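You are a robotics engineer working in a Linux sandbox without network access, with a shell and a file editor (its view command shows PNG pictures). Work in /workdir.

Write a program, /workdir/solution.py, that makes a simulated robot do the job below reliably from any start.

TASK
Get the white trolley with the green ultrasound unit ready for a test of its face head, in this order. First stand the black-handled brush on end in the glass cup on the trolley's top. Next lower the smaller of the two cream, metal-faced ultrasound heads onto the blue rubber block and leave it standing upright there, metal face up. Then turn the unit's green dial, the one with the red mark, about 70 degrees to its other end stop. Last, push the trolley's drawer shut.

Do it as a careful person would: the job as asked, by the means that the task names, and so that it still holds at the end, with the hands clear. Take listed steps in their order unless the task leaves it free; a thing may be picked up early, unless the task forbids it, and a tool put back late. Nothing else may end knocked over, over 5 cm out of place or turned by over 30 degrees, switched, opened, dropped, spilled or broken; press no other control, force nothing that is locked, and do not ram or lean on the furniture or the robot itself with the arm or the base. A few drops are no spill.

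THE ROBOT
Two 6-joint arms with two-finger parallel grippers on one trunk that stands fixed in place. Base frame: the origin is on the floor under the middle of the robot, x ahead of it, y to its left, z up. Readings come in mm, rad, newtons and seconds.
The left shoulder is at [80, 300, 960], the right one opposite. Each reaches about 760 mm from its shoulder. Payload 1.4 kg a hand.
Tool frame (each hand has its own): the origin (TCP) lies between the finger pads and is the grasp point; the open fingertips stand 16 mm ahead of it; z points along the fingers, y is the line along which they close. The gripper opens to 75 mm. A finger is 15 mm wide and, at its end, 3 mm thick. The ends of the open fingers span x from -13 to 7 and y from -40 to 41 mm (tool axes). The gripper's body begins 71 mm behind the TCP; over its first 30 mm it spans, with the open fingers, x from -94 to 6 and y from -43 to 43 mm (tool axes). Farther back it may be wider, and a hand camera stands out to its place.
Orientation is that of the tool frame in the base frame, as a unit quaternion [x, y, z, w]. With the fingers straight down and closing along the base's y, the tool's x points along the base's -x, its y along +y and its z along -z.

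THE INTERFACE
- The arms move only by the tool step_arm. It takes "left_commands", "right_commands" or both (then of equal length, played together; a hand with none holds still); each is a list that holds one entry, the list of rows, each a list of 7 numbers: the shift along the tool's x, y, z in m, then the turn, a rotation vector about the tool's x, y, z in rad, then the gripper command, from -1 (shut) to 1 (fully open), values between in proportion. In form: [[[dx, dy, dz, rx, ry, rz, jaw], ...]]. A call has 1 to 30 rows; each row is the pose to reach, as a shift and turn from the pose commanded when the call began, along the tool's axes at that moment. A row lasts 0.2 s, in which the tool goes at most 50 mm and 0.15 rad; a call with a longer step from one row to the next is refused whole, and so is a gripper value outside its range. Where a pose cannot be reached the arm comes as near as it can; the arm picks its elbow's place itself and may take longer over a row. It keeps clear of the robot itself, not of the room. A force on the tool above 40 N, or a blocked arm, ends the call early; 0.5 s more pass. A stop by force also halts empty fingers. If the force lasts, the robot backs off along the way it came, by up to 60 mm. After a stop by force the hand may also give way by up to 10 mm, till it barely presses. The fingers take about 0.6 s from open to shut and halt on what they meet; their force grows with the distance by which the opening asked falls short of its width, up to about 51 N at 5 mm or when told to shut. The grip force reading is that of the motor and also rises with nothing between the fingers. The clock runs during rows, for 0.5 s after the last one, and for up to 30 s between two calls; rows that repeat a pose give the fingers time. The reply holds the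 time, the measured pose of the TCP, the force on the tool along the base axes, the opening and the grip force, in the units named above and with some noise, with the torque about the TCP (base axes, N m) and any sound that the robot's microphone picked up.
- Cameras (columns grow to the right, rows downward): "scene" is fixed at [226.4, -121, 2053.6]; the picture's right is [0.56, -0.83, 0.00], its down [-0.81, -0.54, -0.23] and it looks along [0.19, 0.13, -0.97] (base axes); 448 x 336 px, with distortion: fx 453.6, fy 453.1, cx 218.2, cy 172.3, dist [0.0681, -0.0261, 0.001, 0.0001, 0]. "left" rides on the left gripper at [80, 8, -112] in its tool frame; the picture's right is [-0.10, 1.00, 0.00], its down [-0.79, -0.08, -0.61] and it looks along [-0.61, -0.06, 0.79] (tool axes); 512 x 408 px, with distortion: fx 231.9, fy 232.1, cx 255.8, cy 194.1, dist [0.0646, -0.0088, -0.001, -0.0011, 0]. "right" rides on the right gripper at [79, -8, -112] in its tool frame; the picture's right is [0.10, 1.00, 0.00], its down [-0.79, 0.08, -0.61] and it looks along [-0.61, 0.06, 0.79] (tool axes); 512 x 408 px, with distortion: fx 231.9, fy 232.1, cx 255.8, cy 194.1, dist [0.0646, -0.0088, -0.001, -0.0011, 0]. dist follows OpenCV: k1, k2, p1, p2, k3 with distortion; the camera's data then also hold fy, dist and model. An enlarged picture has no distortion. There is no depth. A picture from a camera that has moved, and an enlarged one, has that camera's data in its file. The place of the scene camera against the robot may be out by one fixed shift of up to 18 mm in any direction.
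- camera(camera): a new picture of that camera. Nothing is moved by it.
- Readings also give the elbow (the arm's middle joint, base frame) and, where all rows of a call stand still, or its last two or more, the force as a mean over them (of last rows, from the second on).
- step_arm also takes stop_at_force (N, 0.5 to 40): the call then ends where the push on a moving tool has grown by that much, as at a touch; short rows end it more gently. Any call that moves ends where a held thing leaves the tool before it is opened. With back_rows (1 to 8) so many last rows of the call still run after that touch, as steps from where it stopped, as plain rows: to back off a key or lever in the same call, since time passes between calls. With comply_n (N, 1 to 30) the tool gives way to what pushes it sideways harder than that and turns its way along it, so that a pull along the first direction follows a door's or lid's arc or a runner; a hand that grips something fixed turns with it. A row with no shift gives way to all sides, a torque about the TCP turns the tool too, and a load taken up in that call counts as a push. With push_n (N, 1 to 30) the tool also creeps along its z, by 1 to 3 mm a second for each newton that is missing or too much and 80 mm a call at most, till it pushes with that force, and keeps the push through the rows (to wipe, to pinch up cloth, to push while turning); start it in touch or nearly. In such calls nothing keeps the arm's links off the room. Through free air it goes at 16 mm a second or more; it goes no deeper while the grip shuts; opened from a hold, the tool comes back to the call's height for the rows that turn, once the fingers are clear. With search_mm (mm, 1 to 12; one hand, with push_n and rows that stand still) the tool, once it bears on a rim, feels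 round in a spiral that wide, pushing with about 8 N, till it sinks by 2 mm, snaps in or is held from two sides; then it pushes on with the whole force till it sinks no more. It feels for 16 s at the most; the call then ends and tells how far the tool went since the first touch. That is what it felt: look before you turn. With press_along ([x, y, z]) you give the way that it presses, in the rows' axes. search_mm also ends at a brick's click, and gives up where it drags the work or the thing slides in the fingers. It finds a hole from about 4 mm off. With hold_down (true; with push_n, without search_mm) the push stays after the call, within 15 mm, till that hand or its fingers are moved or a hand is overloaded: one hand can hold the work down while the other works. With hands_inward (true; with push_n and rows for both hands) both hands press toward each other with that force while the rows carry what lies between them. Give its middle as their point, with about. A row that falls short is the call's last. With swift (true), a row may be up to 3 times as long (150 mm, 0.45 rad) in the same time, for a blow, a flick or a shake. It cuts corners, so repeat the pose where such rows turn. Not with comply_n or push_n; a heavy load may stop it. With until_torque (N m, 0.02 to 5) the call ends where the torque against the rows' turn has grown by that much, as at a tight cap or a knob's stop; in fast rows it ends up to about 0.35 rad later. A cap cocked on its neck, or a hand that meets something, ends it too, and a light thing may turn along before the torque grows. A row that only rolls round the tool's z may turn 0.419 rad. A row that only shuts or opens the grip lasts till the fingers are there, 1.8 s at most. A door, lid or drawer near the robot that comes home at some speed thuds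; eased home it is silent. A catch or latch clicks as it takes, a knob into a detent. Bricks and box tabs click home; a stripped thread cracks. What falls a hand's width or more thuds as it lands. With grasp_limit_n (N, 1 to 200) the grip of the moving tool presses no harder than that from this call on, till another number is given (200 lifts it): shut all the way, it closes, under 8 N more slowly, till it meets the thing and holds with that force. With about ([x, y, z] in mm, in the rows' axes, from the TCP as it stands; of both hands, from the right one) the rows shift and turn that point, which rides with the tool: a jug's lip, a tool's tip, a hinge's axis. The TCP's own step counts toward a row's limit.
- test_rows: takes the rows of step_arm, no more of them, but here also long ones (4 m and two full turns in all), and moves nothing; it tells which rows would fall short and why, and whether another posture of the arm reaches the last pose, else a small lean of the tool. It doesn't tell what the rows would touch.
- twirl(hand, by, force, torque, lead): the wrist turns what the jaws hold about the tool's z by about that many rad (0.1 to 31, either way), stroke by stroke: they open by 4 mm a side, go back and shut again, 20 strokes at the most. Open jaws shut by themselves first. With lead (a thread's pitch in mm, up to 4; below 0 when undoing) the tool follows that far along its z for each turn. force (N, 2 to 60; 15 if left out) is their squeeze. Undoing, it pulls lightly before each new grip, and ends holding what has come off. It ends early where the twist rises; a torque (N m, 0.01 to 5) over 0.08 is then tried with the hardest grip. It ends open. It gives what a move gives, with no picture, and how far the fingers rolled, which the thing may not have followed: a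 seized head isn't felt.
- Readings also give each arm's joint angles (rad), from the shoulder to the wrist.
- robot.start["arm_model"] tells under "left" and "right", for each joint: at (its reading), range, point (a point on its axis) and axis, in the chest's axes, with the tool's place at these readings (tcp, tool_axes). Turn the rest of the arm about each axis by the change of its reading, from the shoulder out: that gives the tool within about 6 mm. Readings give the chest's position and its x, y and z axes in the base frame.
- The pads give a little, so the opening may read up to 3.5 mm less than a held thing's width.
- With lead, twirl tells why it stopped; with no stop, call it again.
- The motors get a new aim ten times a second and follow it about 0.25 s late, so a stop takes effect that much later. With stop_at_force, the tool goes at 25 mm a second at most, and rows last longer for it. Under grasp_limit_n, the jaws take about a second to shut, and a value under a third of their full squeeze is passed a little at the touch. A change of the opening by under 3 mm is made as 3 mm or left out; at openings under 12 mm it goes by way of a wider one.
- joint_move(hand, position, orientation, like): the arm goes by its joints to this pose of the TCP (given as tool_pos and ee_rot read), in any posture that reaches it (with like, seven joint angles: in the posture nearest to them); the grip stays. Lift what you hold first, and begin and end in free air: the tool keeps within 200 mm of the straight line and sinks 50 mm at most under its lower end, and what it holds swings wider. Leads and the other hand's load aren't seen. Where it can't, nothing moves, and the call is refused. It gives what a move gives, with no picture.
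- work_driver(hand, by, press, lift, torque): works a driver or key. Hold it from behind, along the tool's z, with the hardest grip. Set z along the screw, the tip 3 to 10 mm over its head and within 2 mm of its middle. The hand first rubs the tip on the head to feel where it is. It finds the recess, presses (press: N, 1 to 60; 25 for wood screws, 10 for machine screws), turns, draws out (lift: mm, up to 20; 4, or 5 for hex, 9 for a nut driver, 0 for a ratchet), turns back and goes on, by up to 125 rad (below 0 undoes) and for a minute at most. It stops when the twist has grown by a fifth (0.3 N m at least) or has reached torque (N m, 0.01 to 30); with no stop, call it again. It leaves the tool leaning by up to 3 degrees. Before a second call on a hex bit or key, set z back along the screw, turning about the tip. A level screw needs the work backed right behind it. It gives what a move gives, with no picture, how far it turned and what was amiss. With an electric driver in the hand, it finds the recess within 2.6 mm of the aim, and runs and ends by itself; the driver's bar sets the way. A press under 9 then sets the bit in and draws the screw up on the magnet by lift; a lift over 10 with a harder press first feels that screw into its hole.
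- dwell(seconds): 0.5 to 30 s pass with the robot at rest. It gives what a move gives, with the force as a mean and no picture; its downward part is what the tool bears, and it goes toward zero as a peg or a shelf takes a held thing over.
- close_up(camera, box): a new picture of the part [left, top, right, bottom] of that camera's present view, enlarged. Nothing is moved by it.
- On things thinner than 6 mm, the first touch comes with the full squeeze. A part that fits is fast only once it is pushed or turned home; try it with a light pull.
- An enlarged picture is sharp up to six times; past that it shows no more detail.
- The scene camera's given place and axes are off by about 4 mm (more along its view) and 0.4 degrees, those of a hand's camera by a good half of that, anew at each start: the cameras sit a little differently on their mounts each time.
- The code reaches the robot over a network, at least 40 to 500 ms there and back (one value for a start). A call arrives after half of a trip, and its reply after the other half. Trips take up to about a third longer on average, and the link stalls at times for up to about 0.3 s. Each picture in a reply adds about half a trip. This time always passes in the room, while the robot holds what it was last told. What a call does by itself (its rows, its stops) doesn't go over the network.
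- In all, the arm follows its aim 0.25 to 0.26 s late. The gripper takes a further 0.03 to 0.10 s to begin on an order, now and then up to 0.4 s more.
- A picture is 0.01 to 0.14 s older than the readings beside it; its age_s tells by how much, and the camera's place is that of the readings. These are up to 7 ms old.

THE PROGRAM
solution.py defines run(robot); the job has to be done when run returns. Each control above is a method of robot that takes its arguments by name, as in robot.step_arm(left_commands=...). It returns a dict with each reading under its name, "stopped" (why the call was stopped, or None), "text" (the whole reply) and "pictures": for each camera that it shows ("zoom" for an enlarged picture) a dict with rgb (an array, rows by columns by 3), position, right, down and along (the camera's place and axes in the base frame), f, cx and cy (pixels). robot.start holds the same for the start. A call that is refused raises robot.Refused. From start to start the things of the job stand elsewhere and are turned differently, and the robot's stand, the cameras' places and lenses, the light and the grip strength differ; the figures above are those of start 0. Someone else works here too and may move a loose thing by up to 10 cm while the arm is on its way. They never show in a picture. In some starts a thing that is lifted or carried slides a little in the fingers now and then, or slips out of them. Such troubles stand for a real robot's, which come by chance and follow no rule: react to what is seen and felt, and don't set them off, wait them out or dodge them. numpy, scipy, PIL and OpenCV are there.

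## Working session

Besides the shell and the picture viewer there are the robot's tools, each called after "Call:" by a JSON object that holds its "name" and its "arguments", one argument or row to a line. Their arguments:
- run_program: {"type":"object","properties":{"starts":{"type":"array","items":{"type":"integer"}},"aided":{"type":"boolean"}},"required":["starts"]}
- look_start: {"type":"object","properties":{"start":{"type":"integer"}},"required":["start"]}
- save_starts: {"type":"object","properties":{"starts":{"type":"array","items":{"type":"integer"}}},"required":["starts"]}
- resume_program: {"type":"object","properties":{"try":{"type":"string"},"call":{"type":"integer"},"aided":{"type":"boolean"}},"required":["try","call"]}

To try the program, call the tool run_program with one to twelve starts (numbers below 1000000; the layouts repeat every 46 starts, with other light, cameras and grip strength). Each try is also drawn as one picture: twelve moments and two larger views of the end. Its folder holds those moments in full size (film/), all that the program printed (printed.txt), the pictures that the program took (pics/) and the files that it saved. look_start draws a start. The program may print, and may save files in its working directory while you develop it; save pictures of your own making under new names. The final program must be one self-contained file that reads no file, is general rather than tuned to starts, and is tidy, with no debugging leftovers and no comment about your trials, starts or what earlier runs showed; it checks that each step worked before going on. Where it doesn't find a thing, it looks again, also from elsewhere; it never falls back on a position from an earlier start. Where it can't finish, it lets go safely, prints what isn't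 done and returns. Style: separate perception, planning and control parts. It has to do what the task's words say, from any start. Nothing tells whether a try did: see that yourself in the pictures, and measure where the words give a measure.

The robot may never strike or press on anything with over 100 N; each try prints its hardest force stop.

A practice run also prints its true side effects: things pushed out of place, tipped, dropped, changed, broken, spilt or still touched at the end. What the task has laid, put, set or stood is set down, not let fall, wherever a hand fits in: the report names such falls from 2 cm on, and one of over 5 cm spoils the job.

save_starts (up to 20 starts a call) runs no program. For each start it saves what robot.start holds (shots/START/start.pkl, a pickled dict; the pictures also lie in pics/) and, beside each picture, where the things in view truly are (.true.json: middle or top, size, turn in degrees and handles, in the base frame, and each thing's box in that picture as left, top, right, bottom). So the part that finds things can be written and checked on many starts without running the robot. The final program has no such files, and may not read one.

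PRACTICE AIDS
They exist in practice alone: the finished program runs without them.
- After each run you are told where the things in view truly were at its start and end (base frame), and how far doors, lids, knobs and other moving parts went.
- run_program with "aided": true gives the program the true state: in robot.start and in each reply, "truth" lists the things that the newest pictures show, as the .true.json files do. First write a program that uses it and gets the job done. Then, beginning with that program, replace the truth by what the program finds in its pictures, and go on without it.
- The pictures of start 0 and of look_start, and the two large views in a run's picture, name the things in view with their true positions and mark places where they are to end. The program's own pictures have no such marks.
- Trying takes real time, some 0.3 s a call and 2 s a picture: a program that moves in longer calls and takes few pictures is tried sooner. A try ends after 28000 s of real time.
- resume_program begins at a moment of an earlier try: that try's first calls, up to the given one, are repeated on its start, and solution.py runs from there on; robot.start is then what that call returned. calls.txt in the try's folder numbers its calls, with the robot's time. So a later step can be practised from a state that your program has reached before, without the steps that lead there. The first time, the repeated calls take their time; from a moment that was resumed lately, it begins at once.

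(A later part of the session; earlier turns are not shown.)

```bash
cd /workdir && cat src/6_control.py
```

```text
# ======================================================================================================================
# Control
# ======================================================================================================================

class Trouble(Exception):
    """A step can't be finished."""


class Setback(Exception):
    """An attempt at a step went wrong; another may follow."""


Hold = namedtuple('Hold', 'name pose way_back')


class Hand:
    """Moves one arm along true joint angles, allowing for what its readings miss and for its friction."""
    FRICTION = np.array([0.2, 0.5, 0.48, 0.34, 0.38, 0.3]) * DEG
    ROW = np.array([0.14] * 3 + [46.] * 3)

    def __init__(self, robot, side, readings):
        self.robot, self.side, self.readings, self.arm = robot, side, readings, Arm(side)
        self.calibration, self.hold = None, None
        self.way, self.trim, self.opening, self.moves = np.zeros(6), np.zeros(6), OPEN, 0
        self.aim, self.aim_known = self.read(), False

    def read_tool(self):
        turn = Rotation.from_quat(self.readings[self.side + '_ee_rot']).as_matrix()
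        return pose(turn, self.readings[self.side + '_tool_pos'])

    def read(self):
        return self.arm.solve(self.read_tool())[0]

    def width(self):
        return self.readings[self.side + '_grip_width']

    def joints(self):
        return self.read() + self.calibration.bias(self.side, self.read(), self.way)

    def tool(self):
        return inverse(self.calibration.trolley()) @ self.arm.tool(self.joints())

    def command(self, q, way):
        """The aim that brings the arm to rest at true angles q when it arrives moving that way."""
        read = q - self.calibration.bias(self.side, q - self.calibration.offsets(self.side), way)
        return np.clip(read + self.FRICTION * way + self.trim, self.arm.low + 0.005, self.arm.high - 0.005)

    def play(self, aims, **options):
        """Sends aims as rows. A stop or a row that falls short is a setback."""
        for first in range(0, len(aims), 30):
            steps = inverse(self.arm.tool(self.aim)) @ self.arm.tool(np.array(aims[first:first + 30]))
            jaw = np.full(len(steps), 2 * self.opening / OPEN - 1)
            rows = np.c_[steps[:, :3, 3] / 1000, Rotation.from_matrix(steps[:, :3, :3]).as_rotvec(), jaw]
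            reply = self.robot.step_arm(**{self.side + '_commands': [rows.tolist()]}, **options)
            self.readings.update(reply)
            self.aim, self.moves = aims[first:first + 30][-1], self.moves + 1
            if reply['stopped'] or 'out of reach' in reply['text']:
                self.lose_aim(reply['stopped'] or 'a pose was out of its reach')

    def lose_aim(self, why):
        self.aim, self.aim_known, self.trim = self.read(), False, np.zeros(6)
        raise Setback(f'the {self.side} arm was stopped: {why}')

    def rows(self, aims, pace):
        """Rows along a fine line of aims, eased in and out; pace 1 is the fastest that a row allows."""
        tools = self.arm.tool(aims)
        steps = difference(tools[1:], tools[:-1]) / self.ROW
        effort = np.max([length(steps[:, :3]), length(steps[:, 3:]), np.abs(np.diff(aims, axis=0)).max(1) / 0.16], 0)
        done = np.r_[0, np.cumsum(effort + 1e-9)]
        count = int(done[-1] / pace) + 3
        speed = np.minimum(np.minimum(np.arange(count) + 1, count - np.arange(count)) / 2, 1)
        return list(np.stack([np.interp(np.cumsum(speed) / speed.sum() * done[-1], done, a) for a in aims.T], 1))

    def follow(self, waypoints, pace, corners=False, **options):
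        """Moves through true joint waypoints, slowing down at each if they are corners."""
        rows, before, aim = [], self.joints(), self.aim
        for leg in np.reshape(waypoints, (-1, 1, 6)) if corners else [waypoints]:
            points = np.r_[[before], leg]
            fine = np.concatenate([np.linspace(a, b, int(np.abs(b - a).max() / 0.01) + 3)[1:]
                                   for a, b in zip(points, points[1:])])
            ways = []
            for q in fine:
                self.way, before = np.clip(self.way + (q - before) / (0.1 * DEG), -1, 1), q
                ways.append(self.way)
            aims = self.command(fine, np.array(ways))
            rows += self.rows(np.concatenate([np.linspace(aim, aims[0], 5), aims]), pace)
            aim = aims[-1]
        self.play(rows + [aim], **options)

    def travel(self, route, pace):
        """Moves along a route through free air."""
        self.trim = np.zeros(6)
        self.follow(route[1:], pace, corners=True)
        if length(difference(self.arm.tool(self.joints()), self.arm.tool(route[-1]))[3:]) > 30:
            self.lose_aim('it did not arrive')

    def settle(self, q, tolerance):
        """Corrects the aim until the tool is at true angles q."""
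        for _ in range(3):
            miss = difference(self.arm.tool(q), self.arm.tool(self.joints()))
            if length(miss[3:]) < tolerance and length(miss[:3]) < tolerance * 0.6 * DEG:
                break
            error = q - self.joints()
            way = np.where(np.abs(error) > 0.06 * DEG, np.sign(error), self.way)
            self.trim = np.clip(self.trim + np.where(way == self.way, 0.9, 0.3) * error, -3 * DEG, 3 * DEG)
            self.way = way
            self.play(self.rows(np.linspace(self.aim, self.command(q, way), 5), 0.5))

    def line(self, goal, pace, tolerance=None, **options):
        """Moves the tool straight to a pose in the trolley's frame, or through several."""
        stops = np.concatenate([[self.tool()], np.reshape(goal, (-1, 4, 4))])
        tools = np.concatenate([slide(a, b, 8)[1:] for a, b in zip(stops, stops[1:])])
        q, bend = self.arm.solve(self.calibration.trolley() @ tools)
        if bend.min() < -0.02 or np.abs(np.diff(np.r_[[self.joints()], q], axis=0)).max() > 0.5:
            raise Setback(f'the {self.side} arm cannot go straight there')
        self.follow(q, pace, **options)
        if tolerance:
            self.settle(q[-1], tolerance)

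    def grip(self, opening, force=None):
        self.opening = opening
        self.play([self.aim] * 3, **({'grasp_limit_n': force} if force else {}))
        return self.width()

    def rise(self):
        """From the start: up and back, away from whatever is under the fingers."""
        tool = self.read_tool()
        self.play(self.rows(self.arm.solve(slide(tool, shift(x=-80, z=130) @ tool, 20))[0], 0.6))

    def restate_aim(self):
        """Gives the arm its present aim as an absolute pose, since rows count from the aim."""
        if not self.aim_known:
            tool = self.arm.tool(self.aim)
            try:
                self.readings.update(self.robot.joint_move(
                    hand=self.side, position=tool[:3, 3].tolist(),
                    orientation=Rotation.from_matrix(tool[:3, :3]).as_quat().tolist(),
                    like=list(self.readings[self.side + '_joint angles'])))
            except self.robot.Refused:
                return
            self.aim_known, self.moves = True, self.moves + 1

    def body(self, forearm_only):
        """The balls that make up the arm, in the trolley's frame."""
        parts = LINK_BALLS + ([] if forearm_only else [np.r_[PALM_BALLS, finger_balls(self.width())]])
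        return self.arm.balls(self.joints(), parts, inverse(self.calibration.trolley()))


class Eyes:
    """Takes pictures, keeps the calibration up with them and turns them into views."""

    def __init__(self, robot, hands, rng):
        self.robot, self.hands, self.rng = robot, hands, rng
        self.lenses = robot.start['pictures']
        self.mounts = {side: inverse(hand.read_tool()) @ given_pose(self.lenses[side]) for side, hand in hands.items()}
        self.mounts['scene'] = given_pose(self.lenses['scene'])
        self.calibration, self.placed, self.white, self.aligned = None, {}, {}, dict.fromkeys(self.mounts, 0)

    def state(self, name):
        return (None, None) if name == 'scene' else (self.hands[name].read(), self.hands[name].way)

    def window(self, name, camera, point, span):
        """The box of the camera's picture that holds all within span of a point; None if the point is outside."""
        lens, local = self.lenses[name], carry(inverse(camera), [point])[0]
        size, slope = np.array(lens['rgb'].shape[1::-1]), local[:2] / max(local[Z], 1)
        bent = 1 + np.polyval(np.r_[lens.get('dist', [0, 0])[1::-1], 0], min(slope @ slope, 3))
        middle = slope * bent * lens['f'] + (lens['cx'], lens['cy'])
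        if local[Z] < 40 or (np.abs(middle - size / 2) > size * 0.62).any():
            return None
        half = size * np.clip(span * lens['f'] / local[Z] / size[1] * np.hypot(1, length(slope)), 1 / 12, 0.5)
        middle = np.clip(middle, half, size - half)
        return np.r_[middle - half, middle + half].round().astype(int).tolist()

    def shoot(self, name, box=None):
        box = box or [0, 0, *self.lenses[name]['rgb'].shape[1::-1]]
        return Picture(self.robot.close_up(camera=name, box=box)['pictures']['zoom'])

    def mask(self, name, picture, camera):
        """Marks what the robot itself hides."""
        picture.conceal(camera, np.concatenate([hand.body(side == name) for side, hand in self.hands.items()]))
        if name != 'scene':
            finger = np.array(FINGER_HULL) + (0, self.hands[name].width() / 2, 0)
            picture.conceal(self.calibration.mount(name), NO_BALLS, [PALM_HULL, finger, finger * (1, -1, 1)])

    def use(self, trolley):
        self.calibration = Calibration(trolley, {side: hand.arm for side, hand in self.hands.items()}, self.mounts)
        for hand in self.hands.values():
            hand.calibration = self.calibration

    def fit(self, name, picture):
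        """Aligns a picture with the trolley; a good fit adds to the calibration."""
        guess, doubt = self.calibration.predict(name, *self.state(name))
        self.mask(name, picture, guess)
        camera, information, count, share = align(picture, guess, doubt, self.rng)
        good = count > 25 and share > 0.42
        if good:
            self.calibration.add(name, *self.state(name), camera, information)
            self.aligned[name] += 1
        return (camera if good else guess), count * good

    def find_trolley(self):
        wide, found = self.shoot('scene'), []
        for trolley in guess_trolley(wide):
            self.use(trolley)
            wide.cover[:] = 1e4
            camera, count = self.fit('scene', wide)
            found.append((count, self.calibration.trolley()))
        count, trolley = max(found, key=lambda entry: entry[0], default=(0, None))
        if count:
            self.use(trolley)
            camera = self.calibration.predict('scene')[0]
            picture = self.shoot('scene', self.window('scene', camera, (0, 130, 900), 360))
            camera, _ = self.fit('scene', picture)
            self.placed['scene'], self.white['scene'] = (0, camera), View(picture, camera).white
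        return count > 0

    def view(self, name, point, span):
        """A fresh view of the surroundings of a point, or None if this camera isn't turned there."""
        moves = 0 if name == 'scene' else self.hands[name].moves
        box = self.window(name, self.calibration.predict(name, *self.state(name))[0], point, span)
        if box is None:
            return None
        if self.placed.get(name, [None])[0] != moves:
            picture = self.shoot(name)
            camera, count = self.fit(name, picture)
            if not self.aligned[name]:
                return None
            view = View(picture, camera, self.white.get(name))
            self.placed[name], self.white[name] = (moves, camera), view.white
            if box[2] - box[0] > 0.6 * picture.size[0]:
                return view
        picture, camera = self.shoot(name, box), self.placed[name][1]
        self.mask(name, picture, camera)
        return View(picture, camera, self.white[name])

    def views(self, point, span, names=('left', 'right', 'scene')):
        return [view for view in (self.view(name, point, span) for name in names) if view]
```

```bash
cd /workdir && cat src/7_job.py
```

```text
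# ======================================================================================================================
# The job
# ======================================================================================================================

STRIP = np.array([[-230, 200, 850], [-230, 100, 805], [-190, 10, 890], [-190, 10, 790]])
LEDGE = np.array([[-120, 20, 770], [0, 20, 770], [120, 20, 770], [230, 20, 770]])
Looks = namedtuple('Looks', 'finder shown fit middle')
LOOKS = {'head': Looks(find_head, (0, .3, .45), (.3, .4, .55), 90),
         'block': Looks(find_block, .3, .75, 30),
         'cup': Looks(find_cup, (.35, 0), (.6, 0), 60),
         'brush': Looks(find_lying_brush, (.25, .5, 0, .2), (.6, .35, 0, .5), 100)}
WIDTHS = {'brush': (4, 14), 'head': (38, 54), 'dial': (16, 26)}


class Job:
    def __init__(self, robot):
        self.rng, readings = np.random.default_rng(0), dict(robot.start)
        self.hands = {side: Hand(robot, side, readings) for side in ('left', 'right')}
        self.eyes = Eyes(robot, self.hands, self.rng)
        self.things, self.placed, self.drawer = {}, set(), DRAWER_TRAVEL
        self.posts = {side: [] for side in self.hands}
        self.bristles_down, self.dial_goal = False, None

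    # ---- moving about

    def other(self, hand):
        return self.hands['left' if hand.side == 'right' else 'right']

    def planner(self, hand, opening=None, other_at_rest=False):
        room, other = obstacles(self.things, self.drawer), self.other(hand)
        if 'head' not in self.things and not self.holder('head'):
            room['unseen'] = [[-280, 280, -15, 260, TOP, TOP + HEAD_HEIGHT, 0]]
        planner = Planner(hand.arm, self.eyes.calibration, room,
                          (other.arm, other.arm.rest if other_at_rest else other.joints()),
                          hand.width() if opening is None else opening)
        return planner.holding(*hand.hold[:2]) if hand.hold else planner

    def planners(self, opening):
        return [self.planner(hand, opening, True) for hand in self.hands.values()]

    def margin(self, hand):
        return (55, 35, 25)[min(self.eyes.aligned[hand.side], 2)]

    def travel(self, hand, goal, pace=0.85):
        hand.restate_aim()
        planner = self.planner(hand)
        for margin in (self.margin(hand), self.margin(hand) - 12):
            route = planner.route(hand.joints(), goal, margin, self.rng)
            if route is not None:
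                return hand.travel(route, pace)
        raise Setback(f'there is no way for the {hand.side} arm')

    def rest(self, hand):
        """Takes an empty hand out of the other's way."""
        if not hand.hold and np.abs(hand.joints() - hand.arm.rest).max() > 8 * DEG:
            self.travel(hand, hand.arm.rest)

    def take_post(self, hand, targets, but=None, distance=(200, 420)):
        """Brings a hand to where its camera sees the targets."""
        self.rest(self.other(hand))
        plan = plan_view(self.planner(hand), hand.joints(), np.array(targets, float), np.r_[SOLIDS, self.screens(but)],
                         self.margin(hand) + 5, self.posts[hand.side][-4:], self.rng, distance)
        if plan:
            self.posts[hand.side].append(plan.joints[0])
            self.travel(hand, plan.joints[0])
        return plan is not None

    def start_on(self, hand, plan, opening):
        """Brings a hand to the first pose of a plan."""
        self.rest(self.other(hand))
        hand.grip(opening)
        self.travel(hand, plan.joints[0])

    # ---- looking

    def middle(self, name):
        return carry(self.things[name], [(0, 0, LOOKS[name].middle)])[0]

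    def screens(self, but=None):
        """Boxes round the known things, as they block the view."""
        sizes = {'head': (20, HEAD_HEIGHT), 'block': (42, BLOCK_HEIGHT), 'cup': (26, CUP_HEIGHT)}
        frames = self.things | {h.hold.name: h.tool() @ h.hold.pose for h in self.hands.values() if h.hold}
        return np.reshape([post(*frame[:3, 3], frame[Z, 3] + sizes[name][1], 0, sizes[name][0])[:6]
                           for name, frame in frames.items() if name != but and name in sizes], (-1, 6))

    def spot(self, name, views):
        """Notes where a thing is, if these views show it."""
        looks = LOOKS[name]
        match = looks.finder([view.behind(self.screens(name)) for view in views], self.rng) if views else None
        if match and match.sure(looks.shown, looks.fit):
            self.things[name] = match.pose
            return True
        return False

    def locate(self, name):
        """Finds a thing afresh, from other places too if need be."""
        for attempt in range(7):
            lost = name not in self.things or attempt > 2
            targets = (LEDGE if (name == 'brush') != (attempt > 4) else STRIP) if lost else [self.middle(name)]
            if attempt:
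                free = [hand for hand in self.hands.values() if not hand.hold]
                self.take_post(free[attempt % len(free)], targets, name)
            if self.spot(name, self.eyes.views(np.mean(targets, 0), 400 if lost else 170)):
                return self.things[name]
        raise Trouble(f'the {name} was not found')

    def inspect(self, what, finder, targets, span, shown, fit, hands):
        """Matches a shape near the targets, from other places too if need be."""
        for attempt in range(4):
            if attempt:
                self.take_post(hands[(attempt - 1) % len(hands)], targets, what, distance=(170, 350))
            views = [view.behind(self.screens(what)) for view in self.eyes.views(np.mean(targets, 0), span)]
            match = finder(views, self.rng) if views else None
            if match and match.sure(shown, fit):
                return match
        return None

    def read_dial(self, hand):
        match = self.inspect('dial', find_dial, [DIAL], 40, (.5, .9), (.7, .45), [hand, self.other(hand)])
        if not match:
            raise Trouble("the dial's mark was not seen")
        return match.values[2]

    def read_drawer(self, hand):
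        targets = [KNOB, KNOB - (0, min(self.drawer, 160), 0)]
        match = self.inspect('drawer', find_drawer, targets, 100 + self.drawer / 2, (.6, .3), (.7, .7),
                             [hand, self.other(hand)])
        if not match:
            raise Trouble("the drawer's knob was not seen")
        self.drawer = max(match.values[0], 0)
        return match.values[0]

    def survey(self):
        """Finds the trolley, lets each arm learn its errors from several views of it, and finds the things."""
        for hand in self.hands.values():
            hand.rise()
        if not self.eyes.find_trolley():
            raise Trouble('the trolley was not found')
        views = []
        for hand in self.hands.values():
            for targets in [np.r_[STRIP[2:], LEDGE], STRIP, LEDGE] * 2:
                if self.eyes.aligned[hand.side] < 3 and self.take_post(hand, targets, distance=(220, 520)):
                    views += self.eyes.views(targets.mean(0), 1000, [hand.side])
                    self.spot('head', views)
        for name in LOOKS:
            if not self.spot(name, views):
                self.locate(name)

    # ---- holding

    def holder(self, name):
        return next((hand for hand in self.hands.values() if hand.hold and hand.hold.name == name), None)

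    def close_in(self, hand, name, pick, opening, gap):
        """Comes up to a thing in two stages, looking at it anew from each; returns the path to where it now is."""
        planned, tools = self.things[name], pick.tools
        self.start_on(hand, pick, opening)
        for stage in range(2):
            if stage:
                hand.line(pose(place=gap * unit(tools[0, :3, 3] - tools[-1, :3, 3])) @ tools[-1], 0.35, 3)
            if not self.spot(name, self.eyes.views(self.middle(name), 170, [hand.side])):
                raise Setback(f'the {name} is not where it was')
            change = self.things[name] @ inverse(planned)
            if length(carry(change, carry(planned, BALLS[name][:, :3])) - carry(planned, BALLS[name][:, :3])).max() > 12:
                raise Setback(f'the {name} has been moved')
            tools = change @ pick.tools
        return tools

    def grasp(self, hand, name, tools, force):
        hand.grip(0, force)
        hand.hold = Hold(name, inverse(tools[-1]) @ self.things.pop(name), tools)
        self.check_hold(hand)

    def check_hold(self, hand):
        name = hand.hold.name
        if not WIDTHS[name][0] < hand.width() < WIDTHS[name][1]:
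            hand.hold = None
            raise Setback(f'the {name} is not in the fingers')

    def review_hold(self, hand, shape, shown, fit, views):
        """Notes how the held thing now lies in the fingers, if the views show it."""
        self.check_hold(hand)
        match = find_held([view.behind(self.screens(hand.hold.name)) for view in views], shape, hand.tool(),
                          hand.hold.pose, self.rng)
        if match.sure(shown, fit):
            hand.hold = hand.hold._replace(pose=inverse(hand.tool()) @ match.pose)

    def release(self, hand, opening, retreat):
        hand.grip(opening)
        self.things[hand.hold.name], hand.hold = hand.tool() @ hand.hold.pose, None
        hand.line(hand.tool() @ shift(z=-retreat), 0.3)

    # ---- the brush

    def take_brush(self):
        plan = plan_brush(self.planners(BRUSH_OPENING), self.locate('brush'), self.things['cup'])
        if not plan:
            raise Trouble('the brush is out of reach')
        side, self.bristles_down, pick, place = plan
        hand = self.hands[side]
        tools = self.close_in(hand, 'brush', pick, BRUSH_OPENING, 18)
        hand.line(shift(z=-4) @ tools[-1], 0.15)
        self.grasp(hand, 'brush', tools, 30)
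        hand.line([shift(z=8) @ tools[-1], tools[0]], 0.3)
        self.check_hold(hand)
        return hand

    def stand_brush(self):
        hand = self.holder('brush') or self.take_brush()
        for _ in range(4):
            place = plan_brush_place(self.planner(hand, BRUSH_OPENING), self.things['cup'], hand.hold.pose,
                                     self.bristles_down)
            if not place:
                raise Trouble('the cup is out of reach')
            end = hand.hold.pose @ brush_end(self.bristles_down)
            if length((hand.tool() @ end - place.tools[0] @ end)[:3, 3]) < 12:
                break
            self.travel(hand, place.joints[0], 0.5)
            self.check_hold(hand)
            views = self.eyes.views(self.middle('cup') + 70 * UP, 190)
            if not self.spot('cup', views):
                self.locate('cup')
            self.review_hold(hand, BRUSH, (.3, 0, 0, .2), (.6, 0, 0, .5), views)
        else:
            raise Setback('the brush could not be brought over the cup')
        hand.line(place.tools[[0, -2]], 0.25, 3)
        self.check_hold(hand)
        self.release(hand, BRUSH_OPENING, 60)
        if not self.brush_stands([hand, self.other(hand)]):
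            self.things.pop('brush')
            raise Setback('the brush is not standing in the cup')

    def brush_stands(self, hands):
        def finder(views, rng):
            return find_standing_brush(views, self.things['cup'], self.bristles_down, rng)

        match = self.inspect('cup', finder, [self.middle('cup') + 60 * UP], 150, (.2, .5, 0, .2), (.4, .3, 0, .45), hands)
        if match:
            self.things['brush'] = match.pose
        return match is not None

    # ---- the head

    def take_head(self):
        plan = plan_head(self.planners(HEAD_OPENING), self.locate('head'), self.things['block'])
        if not plan:
            raise Trouble('the head is out of reach')
        side, pick, place = plan
        hand = self.hands[side]
        tools = self.close_in(hand, 'head', pick, HEAD_OPENING, 42)
        hand.line(tools[-1], 0.25, 2.5)
        self.grasp(hand, 'head', tools, 35)
        return hand

    def set_head(self):
        hand = self.holder('head') or self.take_head()
        for _ in range(4):
            place = plan_head_carry(self.planner(hand, HEAD_OPENING), hand.tool() @ hand.hold.pose,
                                    self.things['block'], hand.hold.pose)
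            if not place:
                raise Trouble('the block is out of reach')
            if length((hand.tool() @ hand.hold.pose - self.things['block'])[:2, 3]) < 12:
                break
            hand.line(place.tools[1], 0.25)
            self.check_hold(hand)
            hand.line(place.tools[2:4], 0.3, 3)
            self.check_hold(hand)
            views = self.eyes.views(self.middle('block') + 60 * UP, 170)
            if not self.spot('block', views):
                self.locate('block')
            self.review_hold(hand, HEAD, (.3, .2, .45), (.6, .4, .58), views)
        else:
            raise Setback('the head could not be brought over the block')
        hand.line([shift(z=8) @ place.tools[4], shift(z=-4) @ place.tools[4]], 0.12)
        self.check_hold(hand)
        self.release(hand, HEAD_OPENING, 75)
        if not self.head_stands([hand, self.other(hand)]):
            self.things.pop('head')
            raise Setback('the head is not standing on the block')

    def head_stands(self, hands):
        def finder(views, rng):
            return find_head(views, rng, TOP + BLOCK_HEIGHT)

        match = self.inspect('head', finder, [self.middle('block') + 100 * UP], 150, *LOOKS['head'][1:3], hands)
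        if match:
            self.things['head'] = match.pose
        return match is not None and length((match.pose - self.things['block'])[:2, 3]) < 32

    # ---- the dial and the drawer

    def choose(self, what, plans):
        """The cheapest of the two arms' plans, and that arm."""
        options = [(plan, hand) for plan, hand in zip(plans, self.hands.values()) if plan]
        if not options:
            raise Trouble(f'the {what} is out of reach')
        return min(options, key=lambda option: option[0].cost)

    def turn_dial(self):
        angle = self.read_dial(self.hands['right'])
        self.dial_goal = self.dial_goal or -np.sign(angle) * DIAL_STOP
        way = np.sign(self.dial_goal)
        for _ in range(7):
            wanted = self.dial_goal - angle + way * 12 * DEG
            plan, hand = self.choose('dial', [plan_dial(planner, wanted) for planner in self.planners(DIAL_OPENING)])
            self.start_on(hand, plan, DIAL_OPENING)
            hand.line(plan.tools[1] @ shift(z=-22), 0.3, 3)
            self.eyes.views(DIAL, 1000, [hand.side])
            hand.line(plan.tools[1], 0.15, 2.5)
            if not WIDTHS['dial'][0] < hand.grip(0, 25) < WIDTHS['dial'][1]:
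                raise Setback('the dial is not in the fingers')
            hand.line(plan.tools[2:-1], 0.5)
            hand.grip(DIAL_OPENING)
            hand.line(plan.tools[-1], 0.25)
            angle = self.read_dial(hand)
            if way * (self.dial_goal - angle) < 5 * DEG:
                return
        raise Setback('the dial is not at its other stop')

    def shut_drawer(self):
        out = self.read_drawer(self.hands['right'])
        self.drawer = 0.
        planners, self.drawer = self.planners(0), out
        plan, hand = self.choose('drawer', [plan_drawer(planner, out) for planner in planners])
        self.start_on(hand, plan, 0)
        beyond = 6
        for _ in range(5):
            hand.line(shift(y=beyond) @ plan.tools[-1], 0.25)
            short = plan.tools[-1][Y, 3] - hand.tool()[Y, 3]
            if short < 1:
                break
            beyond += min(short + 3, 15)
        hand.line(shift(y=-50) @ plan.tools[-1], 0.3)
        self.drawer = 0.
        if self.read_drawer(hand) > 4:
            raise Setback('the drawer is not shut')

    # ---- after a setback

    def back_off(self):
        for hand in self.hands.values():
            if hand.opening < 1 and not hand.hold:
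                hand.grip(min(hand.width() + BRUSH_OPENING, OPEN))
                hand.line(hand.tool() @ shift(z=-50), 0.3)


def run(robot):
    job = Job(robot)
    steps = [('find the things', job.survey), ('stand the brush in the cup', job.stand_brush),
             ('set the face head on the block', job.set_head), ('turn the dial', job.turn_dial),
             ('shut the drawer', job.shut_drawer)]
    try:
        while steps:
            for attempt in range(5):
                try:
                    steps[0][1]()
                    break
                except Setback as setback:
                    print(f'{steps[0][0]}: {setback}')
                    job.back_off()
            else:
                raise Trouble('no attempt worked')
            steps.pop(0)
        print('The job is done.')
    except (Trouble, Setback, robot.Refused) as trouble:
        print(f'Stopped: {trouble}. Not done:', '; '.join(name for name, _ in steps))
```

```bash
cd /workdir && cat src/3_views.py
```

```text
# ======================================================================================================================
# Perception: pictures, and where their camera stands against the trolley
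# ======================================================================================================================

class Picture:
    """An undistorted picture. Colour is held as log brightness, greenness and blueness."""

    def __init__(self, data):
        self.f, self.centre = data['f'], np.array([data['cx'], data['cy']])
        self.size = np.array(data['rgb'].shape[1::-1])
        self.given = given_pose(data)
        red, green, blue = np.moveaxis(np.log(cv2.GaussianBlur(data['rgb'].astype(np.float32), (0, 0), 0.7) + 12), 2, 0)
        self.colour = np.dstack([(red + green + blue) / 3, green - (red + blue) / 2, blue - red])
        self.cover = np.full(red.shape, 1e4, np.float32)
        self.pose = None

    def project(self, points, camera=None):
        """Pixels and depths of points."""
        local = carry(inverse(self.pose if camera is None else camera), points)
        return local[..., :2] / np.maximum(local[..., 2:], 1.) * self.f + self.centre, local[..., Z]

    def rays(self, pixels, camera):
        return np.concatenate([(pixels - self.centre) / self.f, np.ones_like(pixels[..., :1])], -1) @ camera[:3, :3].T

    def conceal(self, camera, balls, hulls=()):
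        """Notes the depth of what stands in the way: balls, and convex hulls close to the camera."""
        pixels, depths = self.project(balls[:, :3], camera)
        layer = np.full_like(self.cover, 1e4)
        for k in np.argsort(-depths):
            slant = np.hypot(1, length(pixels[k] - self.centre) / self.f)
            if depths[k] > balls[k, 3] + 10 and np.abs(pixels[k]).max() < 5000:
                radius = balls[k, 3] * self.f / depths[k] * slant + 2
                cv2.circle(layer, pixels[k].astype(int).tolist(), int(radius), float(depths[k]), -1)
        for hull in hulls:
            outline = cv2.convexHull(np.clip(self.project(hull, camera)[0], -8000, 8000).astype(np.int32))
            cv2.fillConvexPoly(layer, outline, 0.)
            cv2.polylines(layer, [outline], True, 0., int(self.f / 35) + 1)
        self.cover = np.minimum(self.cover, layer)


def given_pose(data):
    axes = np.stack([data['right'], data['down'], data['along']], 1)
    return pose(Rotation.from_matrix(axes).as_matrix(), data['position'])


def sample(image, pixels, smooth=True):
    """Values of an image at pixels; zero outside it."""
    flat = pixels.reshape(-1, 2).astype(np.float32)
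    padded = np.concatenate([flat, np.zeros((1024 - len(flat) % 1024, 2), np.float32)]).reshape(-1, 1024, 2)
    values = cv2.remap(image, padded, None, cv2.INTER_LINEAR if smooth else cv2.INTER_NEAREST)
    return values.reshape((-1,) + image.shape[2:])[:len(flat)].reshape(pixels.shape[:-1] + image.shape[2:])


def box_outline(box, rounding, eye, step):
    """Points of a rounded box's outline as seen from the eye, each with its direction and outward normal."""
    low, high = np.array(box[::2], float) + rounding, np.array(box[1::2], float) - rounding
    pieces = [np.zeros((0, 3, 3))]
    for axis in (X, Y, Z):
        across, count = [(axis + 1) % 3, (axis + 2) % 3], int((high[axis] - low[axis]) / step)
        for corner in grid((-1, 1), (-1, 1)):
            centre = np.where(corner > 0, high[across], low[across])
            to_eye = eye[across] - centre
            for side in (-1, 1):
                angle = np.arctan2(to_eye[1], to_eye[0]) + side * np.arccos(min(rounding / length(to_eye), 1))
                normal = np.array([np.cos(angle), np.sin(angle)])
                if count > 0 and (normal * corner > 0).all():
                    piece = np.zeros((count, 3, 3))
                    piece[:, 0, axis] = low[axis] + (np.arange(count) + .5) * (high[axis] - low[axis]) / count
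                    piece[:, 0, across], piece[:, 1, axis], piece[:, 2, across] = centre + rounding * normal, 1, normal
                    pieces.append(piece)
    return np.concatenate(pieces)


def knob_outline(front, depth, radius, eye):
    """The outline of a round knob that stands out from the panel."""
    angle = np.arange(16) * np.pi / 8
    normal = vectors(np.cos(angle), 0, np.sin(angle))
    points = front + radius * normal + np.outer(normal @ (eye - front) > 0, (0, depth, 0))
    return np.stack([points, np.cross(normal, (0, 1, 0)), normal], 1)


def landmarks(eye, step):
    """The trolley's edges that show from the eye, and the colour step that each should have from outside in."""
    board = box_outline(BOARD, 1, eye, step)
    parts = [(box_outline(UNIT, 12.8, eye, step), (0, 8, 0)),
             (box_outline(PANEL, 0, eye, step), (1, -5, 0)),
             (box_outline(SCREEN, 0, eye, step), (-0.8, 0, 0)),
             (board[(board[:, 0, Y] < 0) & (board[:, 1, X] > 0)], (3, 0, 0)),
             (knob_outline(DIAL, 18.5, DIAL_RADIUS, eye), (-0.6, 2, 0)),
             (knob_outline(BUTTONS[0], 3.2, 10.5, eye), (-0.6, 2, 0))]
    edges = np.concatenate([outline for outline, _ in parts])
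    contrast = np.concatenate([np.tile(colour, (len(outline), 1)) for outline, colour in parts])
    solids = np.array([UNIT, BOARD, MONITOR] + RAILS + POSTS) + [5, -5] * 3
    shown = ray_entry(eye, edges[:, 0] - eye, solids).min(1) > 1
    return edges[shown], contrast[shown].astype(np.float32)


class Edges:
    """The trolley's landmarks as one picture should show them from a camera pose."""

    def __init__(self, picture, camera, step=8., margin=60):
        edges, contrast = landmarks(camera[:3, 3], step)
        pixels, depth = picture.project(edges[:, 0], camera)
        along, outward = (picture.project(edges[:, 0] + edges[:, k], camera)[0] - pixels for k in (1, 2))
        normal = unit(along[:, ::-1] * (1, -1))
        keep = (depth > 30) & (pixels > -margin).all(1) & (pixels < picture.size + margin).all(1)
        self.picture, self.camera = picture, camera
        self.points, self.contrast = edges[keep, 0], contrast[keep]
        self.pixels, self.depth = pixels[keep], depth[keep]
        self.normal = (normal * np.sign((normal * outward).sum(1, keepdims=True)))[keep]
        self.share = np.minimum(length(along)[keep] * step / 6, 1)

    def scores(self, cameras, gap):
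        """How well the edges show for each of many camera poses near this one."""
        pixels, depth = self.picture.project(self.points, cameras)
        inner, outer = pixels - gap * self.normal, pixels + gap * self.normal
        step = ((sample(self.picture.colour, inner) - sample(self.picture.colour, outer)) * self.contrast).sum(-1)
        shown = np.minimum(sample(self.picture.cover, inner), sample(self.picture.cover, outer)) > depth
        return (np.clip(step - 0.15, -0.15, 0.6) * shown) @ self.share

    def offsets(self, reach):
        """For each edge point: pixels to the nearest fitting colour step, its clearness, and whether it is in view."""
        steps = np.arange(-reach - 3, reach + 4)
        line = self.pixels[:, None] + steps[:, None] * self.normal[:, None]
        along = self.normal[:, None, ::-1] * (1.5, -1.5)
        colour = np.mean([sample(self.picture.colour, line + k * along) for k in (-1, 0, 1)], 0)
        level = (colour * self.contrast[:, None]).sum(-1)
        free = np.all([sample(self.picture.cover, line + k * along, False) > self.depth[:, None] for k in (-2, 2)], 0)
        fall = (level[:, :-4] + level[:, 1:-3] - level[:, 3:-1] - level[:, 4:]) / 2
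        free = free[:, :-6] & free[:, 3:-3] & free[:, 6:]
        middle = fall[:, 1:-1]
        peaks = free & (middle >= fall[:, :-2]) & (middle > fall[:, 2:]) & (middle > 0.2)
        merit = peaks * np.minimum(middle, 0.8 + 0.1 * middle) * np.exp(-0.5 * (steps[3:-3] / reach) ** 2)
        best, rows = merit.argmax(1), np.arange(len(merit))
        before, peak, after = fall[rows, best], fall[rows, best + 1], fall[rows, best + 2]
        offset = best - reach + np.clip(0.5 * (before - after) / np.minimum(before - 2 * peak + after, -1e-6), -1, 1)
        return offset, peaks[rows, best] * np.clip((peak - 0.2) / 0.4, 0, 1), free[:, reach]

    def slopes(self):
        """Pixels that each edge moves outward for a nudge of the camera."""
        sideways = (self.normal * (self.pixels - self.picture.centre)).sum(1) / self.picture.f
        pull = self.picture.f / self.depth[:, None] * np.c_[self.normal, -sideways] @ self.camera[:3, :3].T
        return np.c_[np.cross(pull, self.points - self.camera[:3, 3]), -pull]


def align(picture, guess, doubt, rng):
    """Fits the camera's pose to the trolley's edges, given a guess and its covariance.

    Returns the pose, the information that the edges gave, and the count and share of edge points that fit."""
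    edges = Edges(picture, guess, 12.)
    change, root = np.zeros(6), np.linalg.cholesky(doubt)
    if len(edges.points) < 15:
        return guess, np.zeros((6, 6)), 0, 0.
    blur = np.median(length(edges.slopes() @ root))
    if blur > 3:
        for scale, gap in ((1.2, 5), (0.5, 4), (0.2, 3)):
            tries = change + rng.normal(size=(2500, 6)) @ root.T * scale
            change = tries[edges.scores(nudged(guess, tries), gap).argmax()]
    prior = np.linalg.inv(doubt)
    for reach in (12, 9, 7, 5, 4, 3, 3) if blur > 3 else (6, 4, 3, 3):
        edges = Edges(picture, nudged(guess, change))
        offset, clear, shown = edges.offsets(reach)
        slopes, step = edges.slopes(), np.zeros(6)
        for spread in np.geomspace(reach / 2, max(reach / 6, 0.6), 6):
            weight = clear * edges.share / ((1 + ((offset - slopes @ step) / spread) ** 2) * (1.2 + spread)) ** 2
            information = slopes.T @ (slopes * weight[:, None])
            step = np.linalg.solve(information + prior, slopes.T @ (weight * offset) - prior @ change)
        change = change + step
    fitting = edges.share @ ((clear > 0.1) & (np.abs(offset - slopes @ step) < 1.2))
    return nudged(guess, change), information, fitting, fitting / max(edges.share @ shown, 1)


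def guess_trolley(picture):
    """Likely poses of the trolley in the base frame, best first: its outline is tried around each green patch."""
    green = picture.colour[..., 1] > np.median(picture.colour[..., 1]) + 0.07
    _, _, stats, middles = cv2.connectedComponentsWithStats(cv2.erode(green.astype(np.uint8), np.ones((3, 3))))
    middle, eye, found = np.reshape(UNIT, (3, 2)).mean(1), picture.given[:3, 3], []
    for patch in 1 + np.argsort(-stats[1:, cv2.CC_STAT_AREA])[:3]:
        ray = picture.rays(middles[patch], picture.given)
        depth = (middle[Z] + 30 - eye[Z]) / min(ray[Z], -1e-3)
        spots = (eye + depth * ray)[:2] + grid(*[np.arange(-220, 221, 20)] * 2)
        if length(spots).min() > 1200:
            continue
        for yaw in np.arange(0, 360, 5) * DEG:
            frames = shift(*spots.T) @ spin(Z, yaw) @ shift(-middle[X], -middle[Y])
            cameras = inverse(frames) @ picture.given
            edges = Edges(picture, cameras[len(spots) // 2], 24.)
            scores = edges.scores(cameras, max(14 * picture.f / depth, 2.5))
            found.append((scores.max(), frames[scores.argmax()]))
    return [frame for _, frame in sorted(found, key=lambda entry: -entry[0])[:3]]


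class Calibration:
    """Estimates the trolley's pose, the cameras' mounts and what the joint readings miss, from aligned pictures."""
    TROLLEY, SCENE = slice(0, 3), slice(3, 9)
    ARMS = {'left': slice(9, 33), 'right': slice(33, 57)}
    ARM_MEAN = np.r_[np.zeros(6), [0, 0.05, 0.1, 0.4, 0.3, 0], [-0.12] + [-0.04] * 5, np.zeros(6)] * DEG
    ARM_SPREAD = np.r_[[2.6 * DEG] * 5, 3.5 * DEG, np.array([1e-3, 0.1, 0.15, 0.4, 0.6, 0.6]) * DEG, [0.08 * DEG] * 6,
                       [0.25 * DEG] * 3, [2.2] * 3]
    NOISE = np.diag([0.12 * DEG] * 3 + [0.7] * 3) ** 2

    def __init__(self, trolley, arms, mounts):
        self.arms, self.mounts, self.records = arms, mounts, []
        place = [trolley[X, 3], trolley[Y, 3], np.arctan2(trolley[Y, X], trolley[X, X])]
        self.mean = np.r_[place, np.zeros(6), self.ARM_MEAN, self.ARM_MEAN]
        self.spread = np.r_[20, 20, 3 * DEG, [0.4 * DEG] * 3, [11] * 3, self.ARM_SPREAD, self.ARM_SPREAD]
        self.state, self.root = self.mean.copy(), np.diag(self.spread)

    def trolley(self, state=None):
        x, y, yaw = (self.state if state is None else state)[..., self.TROLLEY].T
        return shift(x, y) @ spin(Z, yaw)

    def offsets(self, side):
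        return self.state[self.ARMS[side]][:6]

    def bias(self, side, q, way=0., state=None):
        """What to add to joint readings: offset, bending under the arm's weight, and play after moving that way."""
        own = (self.state if state is None else state)[..., self.ARMS[side]]
        return own[..., :6] + own[..., 6:12] * self.arms[side].weight(q) + own[..., 12:18] * way

    def mount(self, side, state=None):
        return nudged(self.mounts[side], (self.state if state is None else state)[..., self.ARMS[side]][..., 18:])

    def camera(self, name, q, way, state):
        if name == 'scene':
            placed = nudged(self.mounts[name], state[..., self.SCENE])
        else:
            placed = self.arms[name].tool(q + self.bias(name, q, way, state)) @ self.mount(name, state)
        return inverse(self.trolley(state)) @ placed

    def linearised(self, name, q, way):
        states = self.state + 1e-3 * np.r_[np.zeros((1, len(self.state))), np.diag(self.spread)]
        cameras = self.camera(name, q, way, states)
        return cameras[0], difference(cameras[1:], cameras[0]).T / (1e-3 * self.spread)

    def predict(self, name, q=None, way=None):
        """A camera's pose in the trolley's frame, and its covariance."""
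        camera, slopes = self.linearised(name, q, way)
        return camera, slopes @ self.root @ self.root.T @ slopes.T + 2 * self.NOISE

    def add(self, name, q, way, camera, information):
        """Takes in one aligned picture; pictures that disagree with the rest count for little."""
        information = information @ np.linalg.inv(np.eye(6) + self.NOISE @ information)
        self.records = [r for r in self.records if r[0] != name or (q is not None and np.abs(r[1] - q).max() > 1e-3)]
        self.records.append((name, q, way, camera, information))
        for round_ in range(4):
            matrix, pull = np.diag(self.spread ** -2.), (self.mean - self.state) / self.spread ** 2
            for name, q, way, camera, information in self.records:
                expected, slopes = self.linearised(name, q, way)
                miss = difference(camera, expected)
                trust = 1 / (1 + miss @ information @ miss / 20) if round_ > 1 else 1
                matrix += trust * slopes.T @ information @ slopes
                pull += trust * slopes.T @ information @ miss
            scaled = np.linalg.inv(matrix * np.outer(self.spread, self.spread))
            self.state = self.state + self.spread * (scaled @ (self.spread * pull))
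        self.root = self.spread[:, None] * np.linalg.cholesky((scaled + scaled.T) / 2)
```

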